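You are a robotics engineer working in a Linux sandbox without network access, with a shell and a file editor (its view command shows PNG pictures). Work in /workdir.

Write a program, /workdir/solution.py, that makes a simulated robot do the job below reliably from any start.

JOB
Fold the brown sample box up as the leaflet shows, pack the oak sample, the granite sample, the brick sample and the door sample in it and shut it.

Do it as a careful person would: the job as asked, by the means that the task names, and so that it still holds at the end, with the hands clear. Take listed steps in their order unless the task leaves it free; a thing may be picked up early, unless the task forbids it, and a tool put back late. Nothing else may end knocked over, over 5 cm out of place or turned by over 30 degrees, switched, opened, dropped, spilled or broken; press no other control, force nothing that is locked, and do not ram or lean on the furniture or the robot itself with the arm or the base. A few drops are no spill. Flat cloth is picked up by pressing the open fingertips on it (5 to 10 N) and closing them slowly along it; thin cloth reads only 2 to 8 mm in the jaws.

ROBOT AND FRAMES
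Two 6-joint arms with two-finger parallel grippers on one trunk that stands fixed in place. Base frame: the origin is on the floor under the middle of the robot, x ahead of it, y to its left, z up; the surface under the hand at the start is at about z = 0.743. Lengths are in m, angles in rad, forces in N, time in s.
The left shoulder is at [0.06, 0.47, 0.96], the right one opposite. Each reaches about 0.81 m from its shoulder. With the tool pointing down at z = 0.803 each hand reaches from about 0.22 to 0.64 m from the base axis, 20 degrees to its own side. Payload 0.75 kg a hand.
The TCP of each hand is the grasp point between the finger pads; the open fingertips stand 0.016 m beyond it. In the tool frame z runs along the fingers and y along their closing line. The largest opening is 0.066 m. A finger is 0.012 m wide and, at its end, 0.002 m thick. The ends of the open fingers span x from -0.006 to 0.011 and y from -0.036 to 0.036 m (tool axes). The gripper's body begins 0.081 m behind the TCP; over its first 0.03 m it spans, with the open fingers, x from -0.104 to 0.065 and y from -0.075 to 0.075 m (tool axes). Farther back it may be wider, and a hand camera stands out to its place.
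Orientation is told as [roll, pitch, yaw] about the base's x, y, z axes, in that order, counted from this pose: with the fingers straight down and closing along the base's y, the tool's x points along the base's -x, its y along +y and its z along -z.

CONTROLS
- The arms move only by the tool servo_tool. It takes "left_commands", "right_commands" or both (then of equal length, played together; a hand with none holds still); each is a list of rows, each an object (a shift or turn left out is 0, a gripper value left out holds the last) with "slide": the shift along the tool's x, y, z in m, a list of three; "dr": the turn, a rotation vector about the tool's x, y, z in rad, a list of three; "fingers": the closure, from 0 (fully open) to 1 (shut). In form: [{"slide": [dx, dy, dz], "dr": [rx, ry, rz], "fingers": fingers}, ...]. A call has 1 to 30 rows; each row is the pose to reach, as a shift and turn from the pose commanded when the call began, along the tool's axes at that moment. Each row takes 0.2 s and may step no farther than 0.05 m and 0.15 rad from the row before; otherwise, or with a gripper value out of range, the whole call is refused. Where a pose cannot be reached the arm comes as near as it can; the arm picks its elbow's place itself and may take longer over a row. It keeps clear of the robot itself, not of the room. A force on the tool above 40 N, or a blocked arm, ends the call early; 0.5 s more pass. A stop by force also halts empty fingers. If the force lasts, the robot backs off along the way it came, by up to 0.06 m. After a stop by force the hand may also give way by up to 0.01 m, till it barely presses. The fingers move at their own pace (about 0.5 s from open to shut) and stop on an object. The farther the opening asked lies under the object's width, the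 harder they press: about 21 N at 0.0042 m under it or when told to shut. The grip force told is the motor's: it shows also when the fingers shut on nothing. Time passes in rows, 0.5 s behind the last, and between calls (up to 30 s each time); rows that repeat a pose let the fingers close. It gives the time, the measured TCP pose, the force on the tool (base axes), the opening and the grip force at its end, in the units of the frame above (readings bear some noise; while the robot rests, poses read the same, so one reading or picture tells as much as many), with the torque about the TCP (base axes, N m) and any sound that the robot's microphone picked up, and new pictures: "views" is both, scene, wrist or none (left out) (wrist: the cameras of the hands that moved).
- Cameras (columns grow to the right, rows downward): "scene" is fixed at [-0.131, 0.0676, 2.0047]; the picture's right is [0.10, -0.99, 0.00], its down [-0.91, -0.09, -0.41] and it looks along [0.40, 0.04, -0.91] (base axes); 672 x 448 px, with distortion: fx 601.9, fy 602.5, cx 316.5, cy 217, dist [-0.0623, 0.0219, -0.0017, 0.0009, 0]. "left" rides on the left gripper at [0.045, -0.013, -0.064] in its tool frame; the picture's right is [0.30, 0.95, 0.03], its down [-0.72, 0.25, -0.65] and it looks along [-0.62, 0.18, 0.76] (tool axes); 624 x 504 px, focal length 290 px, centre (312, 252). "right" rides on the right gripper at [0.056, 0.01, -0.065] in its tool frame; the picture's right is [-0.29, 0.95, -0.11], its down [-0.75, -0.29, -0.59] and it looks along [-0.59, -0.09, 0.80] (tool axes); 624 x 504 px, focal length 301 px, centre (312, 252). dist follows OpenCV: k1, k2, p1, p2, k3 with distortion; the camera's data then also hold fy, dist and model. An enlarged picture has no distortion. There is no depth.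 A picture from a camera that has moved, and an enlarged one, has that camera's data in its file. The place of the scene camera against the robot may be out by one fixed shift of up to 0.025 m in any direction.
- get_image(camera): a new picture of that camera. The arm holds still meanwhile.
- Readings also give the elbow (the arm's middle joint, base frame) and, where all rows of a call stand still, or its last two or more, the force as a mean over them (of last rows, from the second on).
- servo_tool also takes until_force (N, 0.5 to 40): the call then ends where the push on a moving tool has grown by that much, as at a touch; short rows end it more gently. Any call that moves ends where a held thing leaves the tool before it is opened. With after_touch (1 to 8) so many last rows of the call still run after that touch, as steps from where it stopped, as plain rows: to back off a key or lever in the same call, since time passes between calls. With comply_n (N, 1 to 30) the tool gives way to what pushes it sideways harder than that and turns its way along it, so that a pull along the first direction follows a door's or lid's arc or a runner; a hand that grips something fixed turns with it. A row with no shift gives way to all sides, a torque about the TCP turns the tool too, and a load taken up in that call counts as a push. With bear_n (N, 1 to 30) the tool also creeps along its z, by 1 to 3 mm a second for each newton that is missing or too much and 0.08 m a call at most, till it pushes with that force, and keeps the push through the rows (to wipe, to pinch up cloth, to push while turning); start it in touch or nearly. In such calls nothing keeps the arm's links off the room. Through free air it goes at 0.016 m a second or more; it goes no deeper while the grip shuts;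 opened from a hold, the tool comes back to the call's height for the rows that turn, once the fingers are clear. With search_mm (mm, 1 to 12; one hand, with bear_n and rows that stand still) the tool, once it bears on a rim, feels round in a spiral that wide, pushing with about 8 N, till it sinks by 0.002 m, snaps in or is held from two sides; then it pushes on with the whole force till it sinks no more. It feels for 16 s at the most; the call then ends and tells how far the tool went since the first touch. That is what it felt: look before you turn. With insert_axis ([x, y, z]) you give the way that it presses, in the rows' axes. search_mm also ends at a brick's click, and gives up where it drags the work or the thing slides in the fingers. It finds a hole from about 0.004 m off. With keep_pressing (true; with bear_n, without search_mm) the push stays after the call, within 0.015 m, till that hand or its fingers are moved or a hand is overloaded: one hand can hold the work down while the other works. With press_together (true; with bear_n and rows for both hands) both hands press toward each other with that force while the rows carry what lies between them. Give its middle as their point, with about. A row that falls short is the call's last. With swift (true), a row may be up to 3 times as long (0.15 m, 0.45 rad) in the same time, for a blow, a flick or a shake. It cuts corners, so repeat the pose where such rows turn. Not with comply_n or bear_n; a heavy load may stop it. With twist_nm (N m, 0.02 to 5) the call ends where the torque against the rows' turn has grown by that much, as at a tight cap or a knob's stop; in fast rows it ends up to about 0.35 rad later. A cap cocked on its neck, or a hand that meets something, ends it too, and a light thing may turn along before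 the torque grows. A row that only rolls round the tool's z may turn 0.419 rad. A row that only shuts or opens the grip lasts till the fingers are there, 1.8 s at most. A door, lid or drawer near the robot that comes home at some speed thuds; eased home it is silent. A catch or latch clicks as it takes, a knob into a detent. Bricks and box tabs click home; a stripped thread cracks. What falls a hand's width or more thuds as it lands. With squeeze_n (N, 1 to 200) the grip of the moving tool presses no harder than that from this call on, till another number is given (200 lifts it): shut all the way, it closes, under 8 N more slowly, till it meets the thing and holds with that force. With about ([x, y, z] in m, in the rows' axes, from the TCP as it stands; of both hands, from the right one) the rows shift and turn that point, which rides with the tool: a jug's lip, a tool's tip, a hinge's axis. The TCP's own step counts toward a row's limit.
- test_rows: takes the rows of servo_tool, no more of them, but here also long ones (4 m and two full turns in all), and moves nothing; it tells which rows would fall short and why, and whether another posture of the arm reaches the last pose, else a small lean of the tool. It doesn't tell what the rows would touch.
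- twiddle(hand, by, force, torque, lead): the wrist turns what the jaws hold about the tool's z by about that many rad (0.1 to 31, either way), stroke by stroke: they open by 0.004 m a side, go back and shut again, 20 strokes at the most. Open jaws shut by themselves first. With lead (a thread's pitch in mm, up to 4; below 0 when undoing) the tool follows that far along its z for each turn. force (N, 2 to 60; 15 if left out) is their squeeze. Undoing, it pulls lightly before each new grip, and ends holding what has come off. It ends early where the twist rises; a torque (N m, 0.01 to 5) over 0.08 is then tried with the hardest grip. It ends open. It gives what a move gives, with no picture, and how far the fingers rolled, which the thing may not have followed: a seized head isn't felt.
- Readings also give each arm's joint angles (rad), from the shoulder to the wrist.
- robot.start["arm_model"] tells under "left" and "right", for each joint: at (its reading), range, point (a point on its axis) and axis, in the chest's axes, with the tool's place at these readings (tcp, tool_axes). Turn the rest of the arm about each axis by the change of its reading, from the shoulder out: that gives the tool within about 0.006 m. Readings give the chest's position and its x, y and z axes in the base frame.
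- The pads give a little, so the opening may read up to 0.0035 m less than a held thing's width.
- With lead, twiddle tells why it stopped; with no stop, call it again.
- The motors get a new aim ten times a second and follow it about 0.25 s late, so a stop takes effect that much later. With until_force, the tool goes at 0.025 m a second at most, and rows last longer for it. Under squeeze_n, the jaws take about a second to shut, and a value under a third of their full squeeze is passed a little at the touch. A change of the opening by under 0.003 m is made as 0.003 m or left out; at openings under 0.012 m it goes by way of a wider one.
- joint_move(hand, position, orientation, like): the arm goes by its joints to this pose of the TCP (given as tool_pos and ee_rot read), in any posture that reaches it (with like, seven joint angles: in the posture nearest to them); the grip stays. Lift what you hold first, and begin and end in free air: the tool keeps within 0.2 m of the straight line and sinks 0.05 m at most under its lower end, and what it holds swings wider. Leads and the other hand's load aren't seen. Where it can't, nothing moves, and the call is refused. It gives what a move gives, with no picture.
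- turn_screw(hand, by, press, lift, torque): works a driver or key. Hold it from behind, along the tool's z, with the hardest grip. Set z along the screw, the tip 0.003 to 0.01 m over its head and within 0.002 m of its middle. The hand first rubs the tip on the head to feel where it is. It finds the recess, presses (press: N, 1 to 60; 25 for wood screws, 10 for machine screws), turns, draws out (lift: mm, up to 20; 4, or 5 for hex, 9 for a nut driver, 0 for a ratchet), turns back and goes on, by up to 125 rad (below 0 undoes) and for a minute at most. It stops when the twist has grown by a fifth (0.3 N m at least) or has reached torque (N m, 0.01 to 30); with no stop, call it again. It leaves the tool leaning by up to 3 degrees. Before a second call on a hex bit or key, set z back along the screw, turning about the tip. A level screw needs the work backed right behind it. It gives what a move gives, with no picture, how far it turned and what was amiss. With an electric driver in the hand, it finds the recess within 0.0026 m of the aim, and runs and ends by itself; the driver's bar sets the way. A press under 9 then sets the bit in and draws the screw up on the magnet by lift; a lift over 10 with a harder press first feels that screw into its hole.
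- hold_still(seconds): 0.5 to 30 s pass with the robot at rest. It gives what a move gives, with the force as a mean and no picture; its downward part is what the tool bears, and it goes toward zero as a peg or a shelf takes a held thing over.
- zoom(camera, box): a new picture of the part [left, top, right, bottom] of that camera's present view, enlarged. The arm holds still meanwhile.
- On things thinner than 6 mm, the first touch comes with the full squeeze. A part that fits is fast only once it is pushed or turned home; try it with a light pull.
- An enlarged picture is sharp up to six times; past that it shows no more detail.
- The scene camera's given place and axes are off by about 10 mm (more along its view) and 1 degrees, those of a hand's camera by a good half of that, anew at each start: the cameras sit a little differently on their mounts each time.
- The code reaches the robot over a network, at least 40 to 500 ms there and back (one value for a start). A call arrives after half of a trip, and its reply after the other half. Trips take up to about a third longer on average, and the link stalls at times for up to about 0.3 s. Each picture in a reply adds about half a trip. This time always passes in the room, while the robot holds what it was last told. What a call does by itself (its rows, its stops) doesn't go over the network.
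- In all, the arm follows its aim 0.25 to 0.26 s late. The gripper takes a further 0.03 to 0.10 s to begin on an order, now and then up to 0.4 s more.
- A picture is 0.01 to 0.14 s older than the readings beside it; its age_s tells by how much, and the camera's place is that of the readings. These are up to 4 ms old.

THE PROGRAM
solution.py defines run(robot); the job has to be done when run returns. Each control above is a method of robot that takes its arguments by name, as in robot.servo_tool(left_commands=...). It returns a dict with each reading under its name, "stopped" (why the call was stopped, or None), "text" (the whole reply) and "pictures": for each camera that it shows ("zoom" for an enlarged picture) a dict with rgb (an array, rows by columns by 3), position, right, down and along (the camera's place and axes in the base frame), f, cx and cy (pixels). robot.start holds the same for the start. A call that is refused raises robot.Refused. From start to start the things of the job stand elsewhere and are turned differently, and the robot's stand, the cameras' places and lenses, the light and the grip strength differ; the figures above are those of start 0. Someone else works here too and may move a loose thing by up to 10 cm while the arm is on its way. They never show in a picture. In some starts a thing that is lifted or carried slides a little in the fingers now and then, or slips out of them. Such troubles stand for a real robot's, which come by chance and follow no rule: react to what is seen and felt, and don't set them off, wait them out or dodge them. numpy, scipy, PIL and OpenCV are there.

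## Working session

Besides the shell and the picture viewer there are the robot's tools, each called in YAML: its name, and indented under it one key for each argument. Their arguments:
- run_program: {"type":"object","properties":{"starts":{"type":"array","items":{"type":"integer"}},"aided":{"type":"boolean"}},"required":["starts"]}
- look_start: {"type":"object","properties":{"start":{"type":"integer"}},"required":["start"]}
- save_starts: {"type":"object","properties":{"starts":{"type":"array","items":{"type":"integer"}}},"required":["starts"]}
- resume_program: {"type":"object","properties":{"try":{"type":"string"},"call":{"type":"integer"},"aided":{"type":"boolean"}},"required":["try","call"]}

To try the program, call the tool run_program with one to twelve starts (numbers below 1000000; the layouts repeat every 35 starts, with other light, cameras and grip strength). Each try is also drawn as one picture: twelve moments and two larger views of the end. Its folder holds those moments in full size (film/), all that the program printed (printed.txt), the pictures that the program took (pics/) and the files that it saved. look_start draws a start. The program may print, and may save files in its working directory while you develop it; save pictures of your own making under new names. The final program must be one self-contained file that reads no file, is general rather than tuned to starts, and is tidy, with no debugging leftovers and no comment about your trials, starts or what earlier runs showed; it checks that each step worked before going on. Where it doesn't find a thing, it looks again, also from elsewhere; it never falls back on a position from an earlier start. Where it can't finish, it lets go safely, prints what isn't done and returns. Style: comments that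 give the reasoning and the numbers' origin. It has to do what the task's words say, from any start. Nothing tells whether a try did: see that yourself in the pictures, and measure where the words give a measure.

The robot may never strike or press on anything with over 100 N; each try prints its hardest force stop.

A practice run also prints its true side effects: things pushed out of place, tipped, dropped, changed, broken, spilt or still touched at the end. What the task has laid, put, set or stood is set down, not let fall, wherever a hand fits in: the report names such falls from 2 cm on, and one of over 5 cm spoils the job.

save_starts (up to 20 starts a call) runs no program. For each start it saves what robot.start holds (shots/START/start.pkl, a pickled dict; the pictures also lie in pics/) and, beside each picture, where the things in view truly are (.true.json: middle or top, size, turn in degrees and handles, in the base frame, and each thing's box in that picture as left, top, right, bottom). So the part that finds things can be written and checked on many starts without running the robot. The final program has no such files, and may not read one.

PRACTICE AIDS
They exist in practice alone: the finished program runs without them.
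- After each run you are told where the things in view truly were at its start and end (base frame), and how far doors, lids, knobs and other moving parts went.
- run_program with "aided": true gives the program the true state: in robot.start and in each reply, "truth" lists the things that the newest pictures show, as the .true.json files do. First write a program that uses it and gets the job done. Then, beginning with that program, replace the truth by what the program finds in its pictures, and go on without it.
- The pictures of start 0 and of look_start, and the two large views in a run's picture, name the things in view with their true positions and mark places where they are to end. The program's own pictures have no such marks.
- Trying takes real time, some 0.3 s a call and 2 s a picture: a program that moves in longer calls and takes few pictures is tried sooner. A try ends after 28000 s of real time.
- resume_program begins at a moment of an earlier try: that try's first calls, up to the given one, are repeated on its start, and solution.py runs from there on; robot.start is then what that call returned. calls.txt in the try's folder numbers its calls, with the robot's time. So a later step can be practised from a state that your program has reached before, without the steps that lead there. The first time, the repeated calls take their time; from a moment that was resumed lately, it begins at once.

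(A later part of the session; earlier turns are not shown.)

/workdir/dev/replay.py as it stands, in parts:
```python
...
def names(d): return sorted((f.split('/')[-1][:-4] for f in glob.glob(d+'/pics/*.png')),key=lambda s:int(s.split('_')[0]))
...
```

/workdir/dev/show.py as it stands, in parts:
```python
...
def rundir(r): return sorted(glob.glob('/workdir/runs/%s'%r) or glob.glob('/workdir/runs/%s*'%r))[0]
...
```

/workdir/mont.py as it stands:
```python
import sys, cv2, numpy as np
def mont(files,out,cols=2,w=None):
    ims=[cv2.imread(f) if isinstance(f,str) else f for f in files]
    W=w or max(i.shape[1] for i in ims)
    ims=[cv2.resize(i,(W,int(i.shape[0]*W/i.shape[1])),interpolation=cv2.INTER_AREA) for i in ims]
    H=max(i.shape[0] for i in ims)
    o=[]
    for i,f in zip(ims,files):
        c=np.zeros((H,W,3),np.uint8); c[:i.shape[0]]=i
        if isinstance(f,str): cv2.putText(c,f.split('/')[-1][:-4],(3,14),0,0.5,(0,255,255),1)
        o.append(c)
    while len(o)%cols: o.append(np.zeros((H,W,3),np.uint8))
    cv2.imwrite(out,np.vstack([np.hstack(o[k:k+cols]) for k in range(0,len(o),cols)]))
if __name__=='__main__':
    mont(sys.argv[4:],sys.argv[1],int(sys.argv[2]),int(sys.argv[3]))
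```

```bash
cd /workdir && cat src/p8_samples.py src/pb_packing.py src/pc_job.py
```

```text
# ---------------------------------------------------------------------------------------------------------- samples

SAMPLES = 4
# Holds on a sample, in its frame: across its width, upright or leaning along it to reach farther, and tilted by as
# much as its thickness allows.  The pads' middle lies 3 mm along the hand's x.
HOLDS = np.array([shift((4 * sin(lean), 0, 7 + abs(tilt) / 3)) @ turn(X, tilt)
                  @ hand_pose((0, 0, 0), (sin(lean), 0, -cos(lean)), flip * Y) @ shift(-3 * X)
                  for tilt, lean, flip in product((0, -10, 10), (0, -20, 20, -35, 35, -45, 45), (1, -1))])
UPRIGHT = HOLDS[:2]
TRAY_MOUTH = grid((-89, 89), (-69, 72), [55])


def with_run_up(poses):
    """Each pose, after the one from which the hand sees what it is about to take."""
    return np.stack([raised(poses, 15) @ shift(-60 * Z), poses], -3)


def widened(corners, by):
    return (corners[:, None] + grid((-by, by), (-by, by), [0])).reshape(-1, 3)


class Carrier(Bench):
    """Finding the samples and moving them about."""

    def __init__(self, robot):
        super().__init__(robot)
        self.packed, self.slots = [], []  # The packed samples' corners in the box's frame, and the free slots.
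        self.carried = None  # The arm that holds a sample, and the pose in which it took it.
        self.underway = None  # A sample that was last on its way to the tray.

    def in_tray(self, sample):
        return sample.z > self.box.z

    def for_samples(self, arm, view):
        for thing in (self.box, self.room.leaflet):
            for solid in thing.solids():
                view.hide(moved(thing.pose, widened(solid, 4)))
        view.seek_samples(arm.table_colour, self.box.z)
        return view

    def look_in_tray(self):
        """The sample that was on its way to the tray, if it is seen in there.  In a bare tray, shadows and walls
        make up for at most 0.7 of a rim."""
        views = self.look()
        for view in views:
            view.clear *= view.covered_by(moved(self.box.pose, TRAY_MOUTH))
            for corners in self.packed:
                view.hide(moved(self.box.pose, widened(corners[1::2], 2)))
        sample, share = find_in_tray(views, self.box, self.underway)
        return sample if share > 0.75 else None

    def find_samples(self):
        """Look over the table, from more and more places, till all samples that are not yet packed are found.  A
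        sample mostly shows 0.85 of its outline or more; seams and marks beside the table make up for 0.6."""
        views, strays, sizes = [], [], [Sample.USUAL]
        if self.underway:  # It may have slipped into the tray, or have tumbled off a wall onto its edge.
            strays += filter(None, [self.look_in_tray()])
            sizes.append(self.underway.values[[3, 5, 4]])
        for arm, enough, standpoints in (
                (self.right, 0.75, [((420, -160), 20), ((460, 0), 110), ((340, -40), -30)]),
                (self.right, 0.68, [((580, -150), 60), ((280, -240), 80), ((450, -300), -20)]),
                (self.left, 0.5, [((330, 130), -30), ((520, 150), -90), ((400, 350), 30)])):
            self.park(self.left if arm is self.right else self.right)
            for at, roll in standpoints:
                offset = 340 * Z - 70 * np.r_[unit(at - SHOULDER[arm.side][:2]), 0]
                views.append(self.for_samples(arm, self.view_from(arm, np.r_[at, self.box.z], offset, roll)))
            self.room.samples = strays + samples_in(views, self.box.z, sizes, enough)
            if len(self.room.samples) >= SAMPLES - len(self.packed):
                break
        self.park(arm)
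        del self.room.samples[SAMPLES - len(self.packed):]
        for sample in self.room.samples:
            self.room.bears(sample.corners())

    def from_box(self, points):
        """How far points are from the tray and from what lies behind it, each taken as a solid block."""
        corners, points = (moved(inv(self.box.pose), p) for p in (self.box.corners(), points))
        return np.minimum(*(np.maximum(block.min(0) - points, points - block.max(0)).max(-1)
                            for block in (corners[corners[:, 1] < 100], corners[corners[:, 1] > 100])))

    def free_round(self, points):
        """How far points on the table are from the box, from all else and from the table's known edge."""
        return np.minimum.reduce([self.from_box(points), self.room.gap(points), self.room.footing(points) + 10])

    def room_for(self, arm, grasps):
        """The leeway of a hand that comes to each of these poses."""
        poses = with_run_up(grasps)
        return np.minimum(self.room.leeway(arm, poses), self.from_box(moved(poses, HAND_OUTLINE[2:])).min((-1, -2)) - 8)

    def reach_for(self, arm, sample, hold):
        """Go close to a hold on a sample, measure the sample from there and return it as it lies now."""
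        self.park(self.left if arm is self.right else self.right)
        self.travel(arm, with_run_up(sample.pose @ hold)[0], WIDEST)
        if self.in_tray(sample):
            return sample
        view = self.for_samples(arm, self.picture(arm))
        near = search([view], sample, 15, 12, 3, 3)
        fit = refine([view], near, (5, 5, 5, 1.5, 1.5, 1), (0.3, 0.001), (16, 8, 5), RAGGED)
        if is_sample(fit, 0.6):
            return fit.thing
        # At the picture's or the table's edge too little of the outline shows, but the top still has to be there.
        top = grid(np.linspace(-0.4, 0.4, 5), np.linspace(-0.4, 0.4, 5), [1]) * sample.values[3:]
        shown = view.value(view.evidence, moved(sample.pose, top))
        if shown.sum() < 0.5 * np.count_nonzero(shown):
            raise Setback("a sample is no longer where it was")
        return sample

    def take(self, arm, sample, hold):
        sample = self.reach_for(arm, sample, hold)
        grasp, width = sample.pose @ hold, sample.values[4]
        if self.in_tray(sample):
            arm.fingers(width + 10)
        arm.move(grasp @ shift(-30 * Z), pace=12)
        arm.settle(2)
        arm.move(grasp, pace=7)
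        arm.squeeze = 200
        arm.fingers(0)
        if abs(arm.opening() + 1.5 - width) > 7:
            raise Setback("the fingers have not got hold of a sample")
        self.carried = (arm, grasp)

    def carry(self, arm, T):
        """Carry the held sample just over the other samples, the walls or the lid, and lower it till it bears."""
        way = widened(np.linspace(arm.aim()[:3, 3], T[:3, 3], 12) * (1, 1, 0) + self.box.z * Z, 45)
        lift = next((lift for lift in (38, 68) if self.from_box(way + lift * Z).min() > 3), 190)
        arm.travel(raised(T, min(lift, 65)), self.box.z + 7 + lift, holding=True)
        arm.settle(holding=True)
        arm.move(raised(T, 12), pace=10, holding=True)
        arm.follow([Way(T, None, 3)] * 2, pace=4, holding=True)

    def release(self, arm):
        self.carried = None
        arm.let_go(min(arm.opening() + 10, WIDEST), 60)

    def lay_elsewhere(self, sample, suits):
        """Lay a sample where suits(poses) gives a leeway, with either hand.  Return it, or None for lack of room."""
        places = grid(range(250, 601, 20), range(-160, 301, 20), range(0, 360, 30))
        poses = lying(places, sample.z)
        room = np.minimum(suits(poses), self.free_round(poses[:, :3, 3]) - 50)
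        places, poses, room, options = places[room > 0], poses[room > 0], room[room > 0], []
        for arm, hold in product((self.right, self.left), HOLDS):
            here = self.room_for(arm, sample.pose @ hold)
            if here > -3 and len(places):
                there = np.minimum(room, self.room_for(arm, poses @ hold))
                turning = abs(posture(arm.side, poses @ hold) - posture(arm.side, sample.pose @ hold)).sum(1)
                worth = (min(2 * here, 20) - slant(hold) / 6 - 50 * abs(hold[2, 1])
                         + np.minimum(there, 20) - 1.3 * turning)
                options += zip(worth[there > 0], places[there > 0], repeat(arm), repeat(hold))
        if not options:
            return None
        _, place, arm, hold = max(options, key=lambda option: option[0])
        self.take(arm, sample, hold)
        self.carry(arm, lying(place, sample.z) @ hold)
        self.release(arm)
        return sample.changed(np.r_[place, sample.values[3:]])

    def clear(self, away, within, beyond):
        """Lay the samples that are within one distance of a region beyond another, as far as there is room for
        them.  The distance is told by away(points)."""
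        self.find_samples()
        for sample in [sample for sample in self.room.samples if away(sample.pose[:3, 3]) < within]:
            self.room.samples.remove(sample)
            try:
                sample = self.lay_elsewhere(sample, lambda poses: away(poses[:, :3, 3]) - beyond) or sample
            finally:
                self.room.samples.append(sample)
        self.park(self.right)

    def draw(self, sample, toward):
        """Draw a sample that cannot be gripped up to 45 mm toward a point: with the fingertips hooked behind it
        or, failing room for that, pressed on it, where they slip by about half the way."""
        options, at, penned = [], sample.pose[:3, 3], self.in_tray(sample)
        far = min(norm((toward - at)[:2]), 45)
        for arm, swing, lean, flip, aside, hooked in product(
                (self.left, self.right), range(0, 360, 30), (0, 20, 35, 45), (1, -1), range(-60, 61, 30),
                {not penned, False}):
            outward = np.r_[polar(1, heading(at - SHOULDER[arm.side]) + swing), 0]
            way = np.r_[polar(1, heading(toward - at) + aside), 0]
            behind = abs(way @ sample.pose[:3, :2]) @ sample.values[3:5] / 2 + 16 + lean / 4 if hooked else 0
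            start = hand_pose(at - behind * way + (sample.values[5] - 11.5 * hooked) * Z,
                              outward * sin(lean) - Z * cos(lean), flip * np.cross(Z, outward))
            ends = np.array([raised(start, 22), start, shift((far + 15 * hooked) * way) @ start])
            leeway = min(self.room_for(arm, ends).min(), 15 if penned else self.free_round(at + far * way) - 40)
            worth = min(3 * leeway, 15) + 12 * hooked - abs(aside) / 10 - lean / 20
            options.append((worth, leeway, arm, inv(sample.pose) @ ends, 0 if hooked else 14))
        _, leeway, arm, touches, press = max(options, key=lambda option: option[0])
        if leeway < -6:
            raise Setback("a sample lies out of reach")
        above, start, end = self.reach_for(arm, sample, touches[1]).pose @ touches
        arm.fingers(16)
        arm.follow([Way(above), Way(start)] + [Way(start, None, press)] * 2, pace=8)
        arm.move(end, press=press, pace=8)
        arm.rise(40, pace=8)
# ---------------------------------------------------------------------------------------------------------- packing

Slot = namedtuple("Slot", "length x row")
HANDOVER = np.array([380, 0, TABLE_ABOUT])  # The middle of where both hands reach.


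def slots_for(lengths):
    """Places in the tray for two rows of two samples, 7 mm end to end.  The longest shares a row with the
    shortest, which keeps all from the side walls, where the lid's wings come down."""
    a, b, c, d = sorted(lengths)
    return [Slot(a, d / 2 + 3.5, 1), Slot(d, -a / 2 - 3.5, 1), Slot(b, c / 2 + 3.5, -1), Slot(c, -b / 2 - 3.5, -1)]


def in_slot(slot, width):
    """A sample's pose in the box's frame.  The rows lie 14 mm apart, for a finger."""
    return shift((slot.x, 1.5 + (width / 2 + 7) * slot.row, CARD))


class Packer(Placer):
    """Bringing the samples within the left hand's reach and laying them in the tray."""

    def bring_tray(self):
        """Slide the tray to where the left hand reaches its free slots, clear of the loose samples."""
        def over_slots(box, style):
            grasps = [box.pose @ in_slot(slot, 50) @ UPRIGHT[int(style.flip < 0)] for slot in self.slots]
            return [Way(raised(T, height), WIDEST) for T in grasps for height in (100, 0)]

        self.focus = 20 * Z
        self.approach(over_slots, left_of=max([110] + [sample.values[1] + 90 for sample in self.room.samples]))

    def lay_in_tray(self, sample, hold):
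        """Lay a sample in the slot for its length.  Return it as it is then seen to lie, or else as it was felt."""
        arm, slot = self.left, min(self.slots, key=lambda slot: abs(slot.length - sample.values[3]))
        self.take(arm, sample, hold)
        self.underway, place = sample, self.box.pose @ in_slot(slot, arm.opening() + 1.5)
        self.carry(arm, place @ UPRIGHT[self.room.leeway(arm, with_run_up(place @ UPRIGHT)).argmax()])
        if (arm.at() - arm.aim())[2, 3] > 8:
            raise Setback("a sample does not go down into the tray")
        self.release(arm)
        felt = Sample(np.r_[place[:2, 3], self.box.values[2], sample.values[3:]], place[2, 3])
        return self.look_in_tray() or felt

    def count_as_packed(self, sample):
        """Count a sample as packed if it lies in a free slot, and move the slot beside it along."""
        for slot in self.slots:
            off = inv(self.box.pose @ in_slot(slot, sample.values[4])) @ sample.pose
            if norm(off[:2, 3]) < 11 and abs(off[0, 1]) < sin(12):
                self.slots = [other._replace(x=other.x + off[0, 3] * (other.row == slot.row))
                              for other in self.slots if other is not slot]
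                self.packed.append(moved(inv(self.box.pose), sample.corners()))
                self.underway = None
                return True
        return False

    def hemmed_in(self, sample):
        """Whether the tray's walls or the packed samples leave no room for a finger beside a sample."""
        aside = sample.values[4] / 2 + 7
        tips = moved(inv(self.box.pose) @ sample.pose, grid((-7, 7), (-aside, aside), [7]))
        blocked = [((tips > corners.min(0)) & (tips < corners.max(0))).all(1) for corners in self.packed]
        return self.in_tray(sample) and (np.any(blocked) or np.any(abs(tips[:, :2]) > (84, 66)))

    def handle(self, sample):
        """Take a sample one stage on: into the tray if the left hand can take it upright, else to where it can.
        Return the sample if it is still loose and its place is known."""
        def upright(poses):
            return self.room_for(self.left, poses[..., None, :, :] @ UPRIGHT)

        if self.count_as_packed(sample):
            return None
        if not self.in_tray(sample) and self.from_box(sample.pose[:3, 3]) < 40:
            self.room.samples.append(sample)
            self.bring_tray()
            return self.room.samples.clear()  # With the tray out of the way, the sample is to be measured anew.
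        if sample.values[5] > sample.values[4]:  # Drawn across by its top, a sample on its edge tips back.
            return self.draw(sample, max(moved(sample.pose, [45 * Y, -45 * Y]), key=self.free_round))
        if upright(sample.pose).max() > -3 and not self.hemmed_in(sample):
            return self.lay_in_tray(sample, UPRIGHT[upright(sample.pose).argmax()])
        if self.in_tray(sample):
            return self.draw(sample, np.mean([self.box.pose @ in_slot(slot, 45) for slot in self.slots], 0)[:3, 3])
        return self.lay_elsewhere(sample, lambda poses: upright(poses).max(1) - 5) or self.draw(sample, HANDOVER)
# ---------------------------------------------------------------------------------------------------------- the job

WORKPLACE = np.array([400, 200])  # The middle of where the left hand folds best.


class Job(Folder, Packer):
    """The steps of the job.  Each looks at what it has done, and may be begun anew after a setback."""

    just_bent = None  # The flap that the last move was meant to bend.

    def clear_workplace(self):
        self.clear(lambda points: norm(points[..., :2] - WORKPLACE, axis=-1), 120, 175)

    def fold_flap(self, name, enough, aim, farthest):
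        """Pry a flap up till a fingertip fits well under its edge, or higher if it has slid away, and bend it."""
        self.focus, top = PANELS[name].crease[:3, 3] * (0.75, 0.85, 1) - 28 * X, aim / KEEPS
        for _ in range(9):
            if self.box[name] >= enough:
                return
            if self.box[name] < (27 if self.just_bent == name else 18):
                self.just_bent = None
                self.pry_up(name)
            else:
                self.just_bent = name
                self.bend(name, top)
                top += 4
                if top > farthest:  # More bending gains little now, and the measure is good to a degree only.
                    top, enough = farthest, enough - 1
            self.look()
        raise Setback(f"the {name} does not stay folded")

    def fold_ear(self, name, enough, aim):
        self.focus, top = PANELS[name].crease[:3, 3] * (0.5, 0.9, 0) + 25 * Z, aim / KEEPS
        for _ in range(4):
            if self.box[name] >= enough:
                return
            self.turn_ear(name, top)
            top += 5
            self.look()
        raise Setback(f"the {name} does not stay folded")

    def raise_front(self):
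        self.focus = (0, -80, 30)
        if self.box["front wall"] < 30:
            self.tip_forward()
            self.look()
        if self.box["front wall"] < 30:
            raise Setback("the front wall has not come up")

    def lock_front(self):
        self.focus = (0, -80, 30)
        if not self.front_locked:
            self.roll_front()
            self.look()
        if not self.front_locked:
            raise Setback("the inner wall's tabs have not clicked home")

    def crease_back(self):
        self.focus = (0, 80, 40)
        if self.box["bottom"] < 20:
            self.swing_tray(94, 38)
            self.look()
        if self.box["bottom"] < 20:
            raise Setback("the back wall has not been creased")

    def set_tray_down(self):
        self.focus = (0, 80, 40)
        if self.box["bottom"] > 10:
            self.swing_tray(0)
            self.look()
        if self.box["back wall"] < 15:
            raise Setback("the tray does not stand on the table")

    def place_tray(self):
        self.slots = slots_for(([sample.values[3] for sample in self.room.samples] + [Sample.USUAL[0]] * 4)[:4])
        self.bring_tray()

    def pack(self, count):
        """Go on till this many samples are in the tray, always with the one nearest to the left arm."""
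        for _ in range(12):
            if len(self.packed) >= count:
                return
            if len(self.packed) + len(self.room.samples) < SAMPLES:
                self.find_samples()
            if not self.room.samples:
                raise Setback("a sample was not found")
            self.room.samples.sort(key=lambda sample: norm(sample.values[:2] - SHOULDER["left"][:2]))
            self.room.samples += filter(None, [self.handle(self.room.samples.pop(0))])
        raise Setback("a sample could not be brought to the tray")

    def is_shut(self):
        """A lid that is home dips 2 degrees below the walls."""
        views = self.look()
        if self.box["back wall"] + self.box["lid"] > 150:
            self.box = self.box.folded({"back wall": 89, "lid": 91 - lid_rise(views, self.box)})
        return self.box["back wall"] + self.box["lid"] >= 180

    def shut(self):
        self.focus = 40 * Z
        if not self.is_shut():
            self.close_lid()
            if not self.is_shut():
                raise Setback("the lid does not stay shut")

    def let_go(self):
        """Free both hands.  A sample that is still held is laid back where it was taken."""
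        carried, self.carried = self.carried, None
        if carried and carried[0].opening() > 12:
            with suppress(Setback):
                self.carry(*carried)
        for arm in (self.right, self.left, self.right):  # Either hand may be in the other's way at first.
            if arm.aim()[2, 3] < TABLE_ABOUT + 200:
                with suppress(Setback):
                    arm.let_go(min(arm.opening() + 30, WIDEST), 45)

    def withdraw(self):
        self.park(self.right)
        self.park(self.left)

    def attempt(self, name, step):
        """Do a step.  After a setback, let go, look how things stand and begin it anew.  A fit to a picture that
        shows nothing of use ends in a ValueError, which counts as a setback too."""
        for tries in range(6):
            try:
                if tries:
                    self.let_go()
                if tries and step != self.survey:
                    self.park(self.right)
                    self.look()
                return step()
            except (Setback, ValueError, self.robot.Refused) as setback:
                reason = setback
                print(f"Setback while trying to {name}: {reason}.")
        raise GiveUp(reason)

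    def steps(self):
        """The steps in the leaflet's order.  The angles are those at which a crease is folded enough for the next
        step, at which it is meant to rest and, for flaps, to which it can be bent at most."""
        sides = ("far", "near")
        yield "find the box", self.survey
        yield "find the samples", self.clear_workplace
        for name in (f"{side} side" for side in sides):
            yield f"fold the {name}", partial(self.fold_flap, name, 85, 88, 147)
        for name in (f"{side} front ear" for side in sides):
            yield f"fold the {name}", partial(self.fold_ear, name, 77, 85)
        yield "raise the front wall", self.raise_front
        yield "lock the inner wall", self.lock_front
        for name in (f"{side} back ear" for side in sides):
            yield f"fold the {name}", partial(self.fold_ear, name, 81, 89)
        yield "fold the back wall", self.crease_back
        for name in (f"{side} wing" for side in sides):
            yield f"fold the {name}", partial(self.fold_flap, name, 90, 95, 174)
        yield "fold the tuck", partial(self.fold_flap, "tuck", 58, 65, 115)
        yield "set the tray down", self.set_tray_down
        yield "put the tray within reach", self.place_tray
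        for count in range(1, SAMPLES + 1):
            yield f"pack sample {count} of {SAMPLES}", partial(self.pack, count)
        yield "shut the lid", self.shut
        yield "take the hands away", self.withdraw


def run(robot):
    job = Job(robot)
    to_do = dict(job.steps())
    try:
        for name, step in job.steps():
            job.attempt(name, step)
            del to_do[name]
        print("The box is folded, packed and shut.")
    except GiveUp as reason:
        with suppress(robot.Refused):
            job.let_go()
        print(f"Gave up, because {reason}.  Not done: {', '.join(to_do)}.")
```

```bash
cd /workdir && ls runs/088_start158 runs/088_start158/pics runs/088_start158/film; cat dev/replay.py; cat shots/158/pics/000_scene.true.json | head -c 3000
```

```text
runs/088_start158:
calls.txt
film
film.png
pics
printed.txt
solution.py

runs/088_start158/film:
00_0s.png
01_70s.png
02_129s.png
03_281s.png
04_547s.png
05_776s.png
06_1070s.png
07_1329s.png
08_1831s.png
09_2514s.png
10_2788s.png
11_3204s.png

runs/088_start158/pics:
000_left.json
000_left.png
000_right.json
000_right.png
000_scene.json
000_scene.png
001_scene.json
001_scene.png
010_scene.json
010_scene.png
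012_left.json
012_left.png
015_left.json
015_left.png
018_left.json
018_left.png
021_left.json
021_left.png
024_left.json
024_left.png
027_left.json
027_left.png
030_left.json
030_left.png
033_left.json
033_left.png
036_left.json
036_left.png
039_left.json
039_left.png
040_scene.json
040_scene.png
046_right.json
046_right.png
049_right.json
049_right.png
052_right.json
052_right.png
054_right.json
054_right.png
058_right.json
058_right.png
062_right.json
062_right.png
065_right.json
065_right.png
073_left.json
073_left.png
076_left.json
076_left.png
098_right.json
098_right.png
1002_left.json
1002_left.png
1004_left.json
1004_left.png
1011_left.json
1011_left.png
1013_left.json
1013_left.png
1018_right.json
1018_right.png
101_right.json
101_right.png
1021_right.json
1021_right.png
1024_right.json
1024_right.png
1028_right.json
1028_right.png
1030_right.json
1030_right.png
1033_right.json
1033_right.png
1038_left.json
1038_left.png
1040_left.json
1040_left.png
1042_left.json
1042_left.png
1047_left.json
1047_left.png
1049_left.json
1049_left.png
1051_left.json
1051_left.png
1053_left.json
1053_left.png
1058_right.json
1058_right.png
105_right.json
105_right.png
1061_right.json
1061_right.png
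1064_right.json
1064_right.png
1067_right.json
1067_right.png
1069_right.json
1069_right.png
1072_right.json
1072_right.png
1077_left.json
1077_left.png
1079_left.json
1079_left.png
1082_left.json
1082_left.png
1087_left.json
1087_left.png
1089_left.json
1089_left.png
1091_left.json
1091_left.png
1093_left.json
1093_left.png
1098_right.json
1098_right.png
1101_right.json
1101_right.png
1104_right.json
1104_right.png
1107_right.json
1107_right.png
1109_right.json
1109_right.png
1112_right.json
1112_right.png
1117_left.json
1117_left.png
1119_left.json
1119_left.png
111_left.json
111_left.png
1121_left.json
1121_left.png
1126_left.json
1126_left.png
1128_left.json
1128_left.png
1130_left.json
1130_left.png
1132_left.json
1132_left.png
1137_right.json
1137_right.png
1141_right.json
1141_right.png
1144_right.json
1144_right.png
1147_right.json
1147_right.png
1149_right.json
1149_right.png
1152_right.json
1152_right.png
1157_left.json
1157_left.png
1159_left.json
1159_left.png
1161_left.json
1161_left.png
1166_left.json
1166_left.png
1168_left.json
1168_left.png
1170_left.json
1170_left.png
1172_left.json
1172_left.png
1177_right.json
1177_right.png
1180_right.json
1180_right.png
1183_right.json
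1183_right.png
1186_right.json
1186_right.png
1188_right.json
1188_right.png
1191_right.json
1191_right.png
1196_left.json
1196_left.png
1198_left.json
1198_left.png
1201_left.json
1201_left.png
1206_left.json
1206_left.png
1208_left.json
1208_left.png
1210_left.json
1210_left.png
1212_left.json
1212_left.png
1217_right.json
1217_right.png
1220_right.json
1220_right.png
1223_right.json
1223_right.png
1226_right.json
1226_right.png
1228_right.json
1228_right.png
1231_right.json
1231_right.png
1236_left.json
1236_left.png
1238_left.json
1238_left.png
1240_left.json
1240_left.png
137_left.json
137_left.png
140_left.json
140_left.png
142_left.json
142_left.png
151_left.json
151_left.png
153_left.json
153_left.png
157_left.json
157_left.png
169_left.json
169_left.png
171_left.json
171_left.png
175_left.json
175_left.png
184_left.json
184_left.png
186_left.json
186_left.png
189_left.json
189_left.png
214_left.json
214_left.png
216_left.json
216_left.png
220_left.json
220_left.png
254_left.json
254_left.png
256_left.json
256_left.png
259_left.json
259_left.png
270_left.json
270_left.png
273_left.json
273_left.png
275_left.json
275_left.png
282_left.json
282_left.png
284_left.json
284_left.png
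288_left.json
288_left.png
310_left.json
310_left.png
312_left.json
312_left.png
314_left.json
314_left.png
322_left.json
322_left.png
324_left.json
324_left.png
327_left.json
327_left.png
350_left.json
350_left.png
352_left.json
352_left.png
355_left.json
355_left.png
380_left.json
380_left.png
382_left.json
382_left.png
385_left.json
385_left.png
433_left.json
433_left.png
436_left.json
436_left.png
439_left.json
439_left.png
447_left.json
447_left.png
449_left.json
449_left.png
452_left.json
452_left.png
474_left.json
474_left.png
476_left.json
476_left.png
479_left.json
479_left.png
499_left.json
499_left.png
501_left.json
501_left.png
503_left.json
503_left.png
513_left.json
513_left.png
515_left.json
515_left.png
517_left.json
517_left.png
524_left.json
524_left.png
526_left.json
526_left.png
529_left.json
529_left.png
551_left.json
551_left.png
553_left.json
553_left.png
555_left.json
555_left.png
577_left.json
577_left.png
579_left.json
579_left.png
581_left.json
581_left.png
595_left.json
595_left.png
597_left.json
597_left.png
599_left.json
599_left.png
606_left.json
606_left.png
608_left.json
608_left.png
612_left.json
612_left.png
634_left.json
634_left.png
636_left.json
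636_left.png
638_left.json
638_left.png
661_left.json
661_left.png
663_left.json
663_left.png
665_left.json
665_left.png
672_left.json
672_left.png
674_left.json
674_left.png
677_left.json
677_left.png
700_left.json
700_left.png
702_left.json
702_left.png
704_left.json
704_left.png
719_left.json
719_left.png
721_left.json
721_left.png
723_left.json
723_left.png
730_left.json
730_left.png
732_left.json
732_left.png
734_left.json
734_left.png
759_left.json
759_left.png
761_left.json
761_left.png
764_left.json
764_left.png
786_left.json
786_left.png
788_left.json
788_left.png
790_left.json
790_left.png
801_left.json
801_left.png
803_left.json
803_left.png
805_left.json
805_left.png
812_left.json
812_left.png
814_left.json
814_left.png
818_left.json
818_left.png
826_left.json
826_left.png
828_left.json
828_left.png
830_left.json
830_left.png
837_right.json
837_right.png
854_left.json
854_left.png
863_left.json
863_left.png
865_left.json
865_left.png
871_right.json
871_right.png
878_right.json
878_right.png
882_right.json
882_right.png
885_right.json
885_right.png
891_right.json
891_right.png
898_right.json
898_right.png
901_right.json
901_right.png
904_right.json
904_right.png
910_left.json
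910_left.png
925_left.json
925_left.png
935_left.json
935_left.png
937_left.json
937_left.png
942_right.json
942_right.png
956_left.json
956_left.png
967_left.json
967_left.png
969_left.json
969_left.png
975_right.json
975_right.png
989_left.json
989_left.png
from show import *
def picture(d,f):
    p=json.load(open(f'{d}/pics/{f}.json')); p['rgb']=cv2.imread(f'{d}/pics/{f}.png')[...,::-1]; return p
def names(d): return sorted((f.split('/')[-1][:-4] for f in glob.glob(d+'/pics/*.png')),key=lambda s:int(s.split('_')[0]))
def setup(run,start):
    d=rundir(run); S,B,T=shot(start)
    R=SimpleNamespace(start=S); A={s:Arm(R,s) for s in ('left','right')}
    si=[]; box=B
    for f in [f for f in names(d) if not f.startswith('000') and 'scene' not in f][:19]:
        a=A[f.split('_')[1]]; s=sighting_of(box,a,hand_view(a,picture(d,f)))
        if s: si.append(s); box=calibrate(list(dict.fromkeys(s.arm for s in si)),si,[],box)
        else: print('no sighting',f)
    for s in si: s.view.eye=s.arm.camera(s.q)
    for a in A.values(): a.card_colour,a.table_colour=np.median([s.view.colours_round(box) for s in si if s.arm is a],0)
    return d,A,box,B
{"time_s": 0.0, "things": [{"name": "brown sample box", "centre": [0.289, 0.169, 0.744], "size": [0.193, 0.163, 0.003], "yaw": -8.0, "tilt": 0, "foot_top_z": [0.743, 0.746], "box": [272, 224, 378, 307]}, {"name": "oak sample", "centre": [0.448, -0.122, 0.755], "size": [0.066, 0.042, 0.024], "yaw": 119.0, "tilt": 0, "foot_top_z": [0.743, 0.767], "box": [280, 149, 302, 174]}, {"name": "brown sample box inside", "top": [0.289, 0.171, 0.746], "size": [0.166, 0.126], "yaw": -8.0}, {"name": "brick sample", "centre": [0.334, -0.098, 0.753], "size": [0.068, 0.044, 0.02], "yaw": -133.0, "tilt": 0, "foot_top_z": [0.743, 0.763], "box": [315, 162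, 346, 187]}, {"name": "door sample", "centre": [0.399, -0.235, 0.751], "size": [0.067, 0.046, 0.017], "yaw": 139.0, "tilt": 0, "foot_top_z": [0.743, 0.76], "box": [306, 130, 331, 149]}, {"name": "brown sample box right front ear", "centre": [0.397, 0.045, 0.744], "handles": [[0.389, 0.024, 0.744]], "moves": "turns", "axis": [-0.99, 0.14, 0.0], "pivot": [0.402, 0.074, 0.744], "now": -0.0, "shut_open": [90.0, 0.0], "box": [280, 203, 308, 225]}, {"name": "brown sample box front wall", "centre": [0.274, 0.061, 0.744], "moves": "turns", "axis": [-0.99, 0.14, 0.0], "pivot": [0.278, 0.089, 0.744], "now": -0.0, "shut_open": [90.0, 0.0], "box": [300, 208, 383, 247]}, {"name": "brown sample box wall top", "centre": [0.269, 0.031, 0.744], "moves": "turns", "axis": [-0.99, 0.14, 0.0], "pivot": [0.27, 0.034, 0.744], "now": -0.0, "shut_open": [90.0, 0.0], "box": [310, 207, 383, 229]}, {"name": "brown sample box right side", "centre": [0.412, 0.152, 0.744], "moves": "turns", "axis": [-0.14, -0.99, 0.0], "pivot": [0.385, 0.156, 0.744], "now": 0.0, "shut_open": [90.0, 0.0], "box": [250, 219, 299, 278]}, {"name": "brown sample box inner wall", "centre": [0.265, 0.001, 0.744], "handles": [[0.262, -0.018, 0.744]], "moves": "turns", "axis": [-0.99, 0.14, 0.0], "pivot": [0.269, 0.027, 0.744], "now": -0.0, "shut_open": [90.0, 0.0], "box": [311, 192, 387, 227]}, {"name": "brown sample box right back ear", "centre": [0.427, 0.258, 0.744], "handles": [[0.426, 0.281, 0.744]], "moves": "turns", "axis": [0.99, -0.14, 0.0], "pivot": [0.424, 0.229, 0.744], "now": 0.0, "shut_open": [90.0, 0.0], "box": [243, 271, 272, 301]}, {"name": "brown sample box back wall", "centre": [0.305, 0.278, 0.744], "moves": "turns", "axis": [0.99, -0.14, 0.0], "pivot": [0.301, 0.25, 0.744], "now": -0.0, "shut_open": [90.0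, 0.0], "box": [261, 279, 357, 330]}, {"name": "brown sample box left side", "centre": [0.166, 0.187, 0.744], "moves": "turns", "axis": [0.14, 0.99, 0.0], "pivot": [0.194, 0.183, 0.744], "now": 0.0, "shut_open": [90.0, 0.0], "box": [357, 248, 380, 309]}, {"name": "leaflet", "centre": [0.635, 0.166, 0.876], "size": [0.42, 0.193, 0.265], "yaw": -96.0, "tilt": 0, "foot_top_z": [0.743, 1.008], "box": [55, 85, 257, 327]}, {"name": "brown sample box left back ear", "centre": [0.182, 0.293, 0.744], "handles": [[0.196, 0.314, 0.744]], "moves": "turns", "axis"
```

```bash
cd /workdir && cat dev/show.py | head -60; sed -n 820,1015p runs/088_start158/calls.txt | cut -c1-170 | grep -v "servo_tool" | head -60
```

```text
import sys; sys.path[:0]=['/workdir/dev','/workdir']
from sol import *; import pickle, json, glob, time
from mont import mont
np.set_printoptions(precision=1,suppress=True,linewidth=220)
def draw(view,*things,ev=False):
    im=np.clip(view.rgb[...,::-1]*1.3,0,255).astype(np.uint8).copy()
    if ev: im=np.dstack([(127+127*view.evidence).astype(np.uint8)]*3)
    im[view.clear==0]=im[view.clear==0]//2+np.uint8([40,0,40])
    for t,col in zip(things,[(0,255,0),(0,0,255),(255,255,0),(0,255,255)]*9):
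        for u in view.pixels(moved(t.pose,Outline(view,t,4).points(t))):
            if abs(u).max()<5000: cv2.circle(im,(int(round(u[0]*8)),int(round(u[1]*8))),10,col,-1,cv2.LINE_AA,3)
    return im
def shot(i):
    T={}
    for c in ('left','right','scene'):
        for o in json.load(open(f'/workdir/shots/{i}/pics/000_{c}.true.json'))['things']: T[o['name']]=o
    b=T['brown sample box']
    return pickle.load(open(f'/workdir/shots/{i}/start.pkl','rb')),Box(np.r_[np.array(b['centre'][:2])*1e3,b['yaw'],np.zeros(15)],b['foot_top_z'][0]*1e3),T
def samples_of(T,z): return [Sample([*np.array(o['centre'][:2])*1e3,o['yaw'],*np.array(o['size'])*1e3],z) for n,o in T.items() if n.endswith('sample') and 'goal' not in n]
import harness
def rundir(r): return sorted(glob.glob('/workdir/runs/%s'%r) or glob.glob('/workdir/runs/%s*'%r))[0]
def load(r,n=10**9):
    d=rundir(r); S=pickle.load(open(d+'/states.pkl','rb')); S=[s for s in S if s[0]<=n] or S[:1]
    return pickle.load(open(d+'/log.pkl','rb')),(pickle.loads(S[-1][4]) if S else None)
def pics(r,L):
    """log number -> (camera, picture)"""
    d=rundir(r); J={}
    for f in sorted(glob.glob(d+'/pics/*.png')):
        if '/000_' not in f: J.setdefault(f.split('_')[-1][:-4],[]).append(f)
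    out={}
    for c,fs in J.items():
        fs.sort(key=lambda f:int(f.split('/')[-1].split('_')[0])); es=[e for e in L if c in e['pictures']]
        for e,f in zip(es[::-1],fs[::-1]) if len(fs)>=len(es) else zip(es,fs): out[e['n']]=(c,e['pictures'][c],f)
    return out
def view_at(L,J,PP,n):
    c,p,f=PP[n]; p=dict(p,rgb=cv2.imread(f)[...,::-1]); a=getattr(J,c); a.reply=[e for e in L if e['n']<=n and 'left_opening' in e][-1]; return hand_view(a,p)
821 2291.0 s joint_move
824 2304.1 s get_image
831 2325.5 s get_image
834 2334.5 s get_image
837 2346.2 s get_image
840 2352.9 s joint_move
843 2362.5 s get_image
857 2387.7 s get_image
867 2410.4 s get_image
869 2415.8 s get_image
872 2424.1 s joint_move
874 2429.7 s get_image
884 2451.6 s joint_move
888 2470.2 s get_image
899 2499.9 s get_image
901 2505.3 s get_image
904 2513.6 s joint_move
906 2517.7 s get_image
917 2541.0 s joint_move
920 2549.6 s get_image
933 2574.7 s get_image
935 2579.9 s get_image
942 2601.0 s get_image
944 2606.2 s get_image
947 2614.2 s joint_move
949 2618.7 s get_image
952 2627.7 s get_image
955 2639.3 s get_image
958 2648.6 s get_image
960 2653.9 s get_image
963 2662.5 s get_image
966 2668.5 s joint_move
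968 2672.8 s get_image
970 2678.2 s get_image
972 2685.4 s get_image
975 2690.8 s joint_move
977 2695.7 s get_image
979 2701.1 s get_image
981 2704.1 s get_image
983 2709.3 s get_image
986 2717.2 s joint_move
988 2721.8 s get_image
991 2730.8 s get_image
994 2742.4 s get_image
997 2751.7 s get_image
999 2757.2 s get_image
1002 2765.7 s get_image
1005 2771.7 s joint_move
1007 2776.0 s get_image
1009 2781.4 s get_image
1011 2788.6 s get_image
1014 2794.0 s joint_move
```

View /workdir/runs/088_start158/film.png

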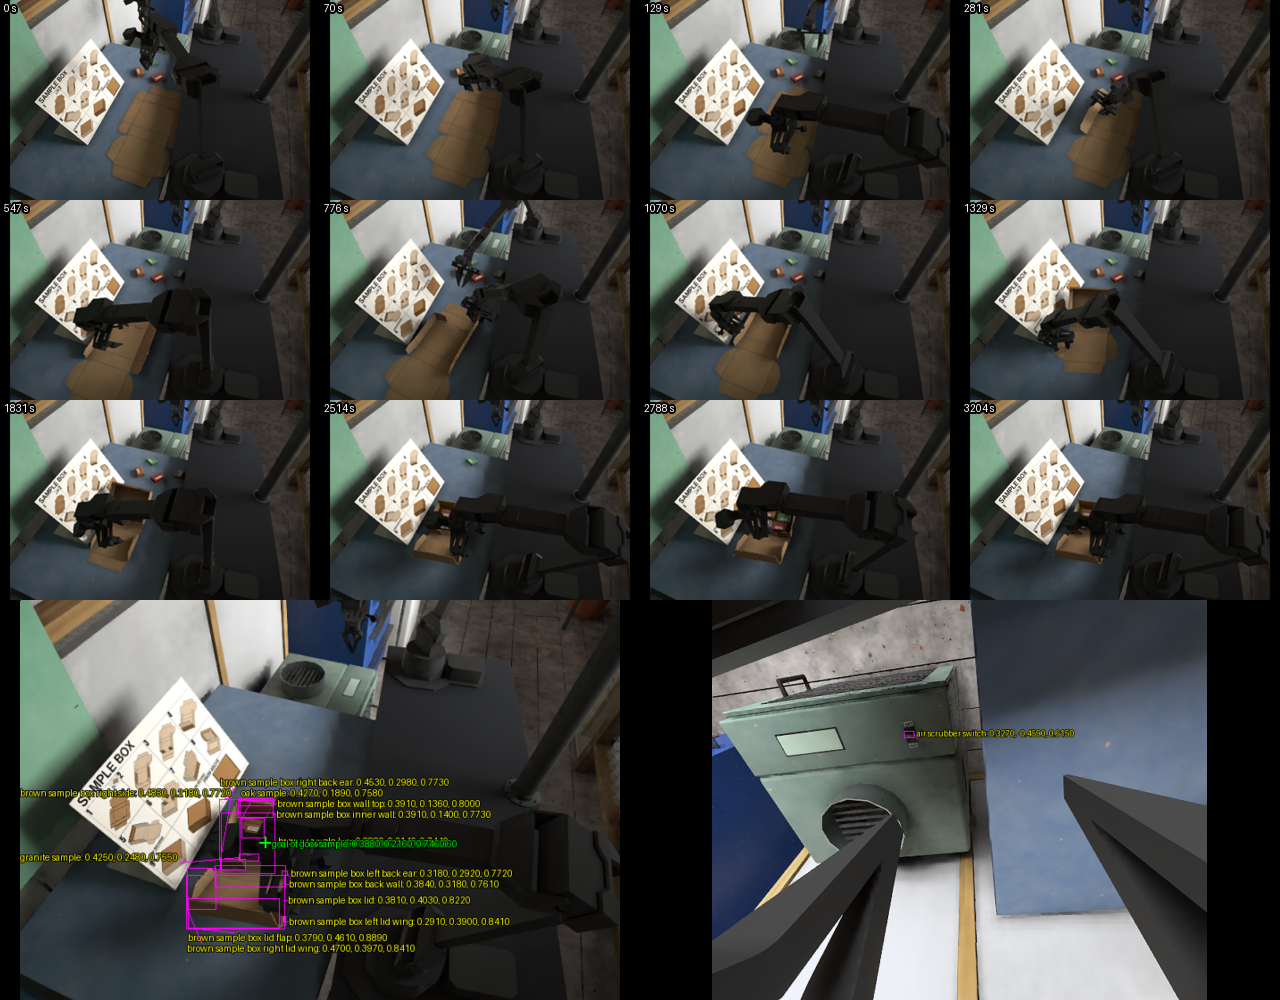

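```bash
cd /workdir && cat dev/mont.py; cat > dev/d.py <<'E'
from replay import *
d=rundir('088_start158')
fs=[f for f in names(d) if 954<=int(f.split('_')[0])<=1014]
print(fs)
mont([cv2.imread(f'{d}/pics/{f}.png') for f in fs],3)
E
./py dev/d.py; grep -n "def find_in_tray" -A32 src/p5_finding.py
```

```text
['956_left', '967_left', '969_left', '975_right', '989_left', '1002_left', '1004_left', '1011_left', '1013_left']
174:def find_in_tray(views, box, sample):
175-    """The sample at the place in the tray where the rim of its top shows best, and the share of the rim that shows.
176-    Colour is no guide in the tray's deep shadows, but across a rim the light changes by 30 % or more."""
177-    rim = np.r_[grid((-1, 1), np.linspace(-0.8, 0.8, 5), [0]), grid(np.linspace(-0.85, 0.85, 7), (-1, 1), [0])]
178-    places = grid(range(-72, 73, 4), range(-52, 53, 4), range(0, 180, 9))
179-    for margin, keep in ((4, 60), (2.5, 10), (1.5, 1)):
180-        T = box.pose @ lying(places, CARD + sample.values[5])
181-        inside, outside = (moved(T, rim * sample.values[3:] / 2 + d * np.trunc(rim)) for d in (-margin, margin))
182-        share = 0
183-        for view in views:
184-            change = norm(np.log(view.value(view.rgb, inside) / view.value(view.rgb, outside)), axis=-1)
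185-            share += (np.clip(change / 0.2 - 0.6, 0, 1) * view.value(view.clear, inside)).mean(1) / len(views)
186-        best = places[np.argsort(-share)[:keep]]
187-        places = (best[:, None] + margin / 2.5 * grid((-1, 0, 1), (-1, 0, 1), (-2, 0, 2))).reshape(-1, 3)
188-    at = moved(box.pose, (*best[0, :2], CARD))
189-    return Sample(np.r_[at[:2], box.values[2] + best[0, 2], sample.values[3:]], at[2]), share.max()cat: dev/mont.py: No such file or directory
Traceback (most recent call last):
  File "/workdir/dev/d.py", line 5, in <module>
    mont([cv2.imread(f'{d}/pics/{f}.png') for f in fs],3)
    ~~~~^^^^^^^^^^^^^^^^^^^^^^^^^^^^^^^^^^^^^^^^^^^^^^^^^
  File "/workdir/mont.py", line 13, in mont
    cv2.imwrite(out,np.vstack([np.hstack(o[k:k+cols]) for k in range(0,len(o),cols)]))
    ~~~~~~~~~~~^^^^^^^^^^^^^^^^^^^^^^^^^^^^^^^^^^^^^^^^^^^^^^^^^^^^^^^^^^^^^^^^^^^^^^^
cv2.error: OpenCV(4.12.0) :-1: error: (-5:Bad argument) in function 'imwrite'
> Overload resolution failed:
>  - Expected 'filename' to be a str or path-like object
>  - Expected 'filename' to be a str or path-like object
```

```bash
cd /workdir && cat mont.py; cat > dev/d.py <<'E'
from replay import *
d=rundir('088_start158')
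fs=[f for f in names(d) if 954<=int(f.split('_')[0])<=1014]
print(fs)
mont([cv2.imread(f'{d}/pics/{f}.png') for f in fs],'tmp/o.png',3)
E
./py dev/d.py
```

```text
import sys, cv2, numpy as np
def mont(files,out,cols=2,w=None):
    ims=[cv2.imread(f) if isinstance(f,str) else f for f in files]
    W=w or max(i.shape[1] for i in ims)
    ims=[cv2.resize(i,(W,int(i.shape[0]*W/i.shape[1])),interpolation=cv2.INTER_AREA) for i in ims]
    H=max(i.shape[0] for i in ims)
    o=[]
    for i,f in zip(ims,files):
        c=np.zeros((H,W,3),np.uint8); c[:i.shape[0]]=i
        if isinstance(f,str): cv2.putText(c,f.split('/')[-1][:-4],(3,14),0,0.5,(0,255,255),1)
        o.append(c)
    while len(o)%cols: o.append(np.zeros((H,W,3),np.uint8))
    cv2.imwrite(out,np.vstack([np.hstack(o[k:k+cols]) for k in range(0,len(o),cols)]))
if __name__=='__main__':
    mont(sys.argv[4:],sys.argv[1],int(sys.argv[2]),int(sys.argv[3]))
['956_left', '967_left', '969_left', '975_right', '989_left', '1002_left', '1004_left', '1011_left', '1013_left']
```

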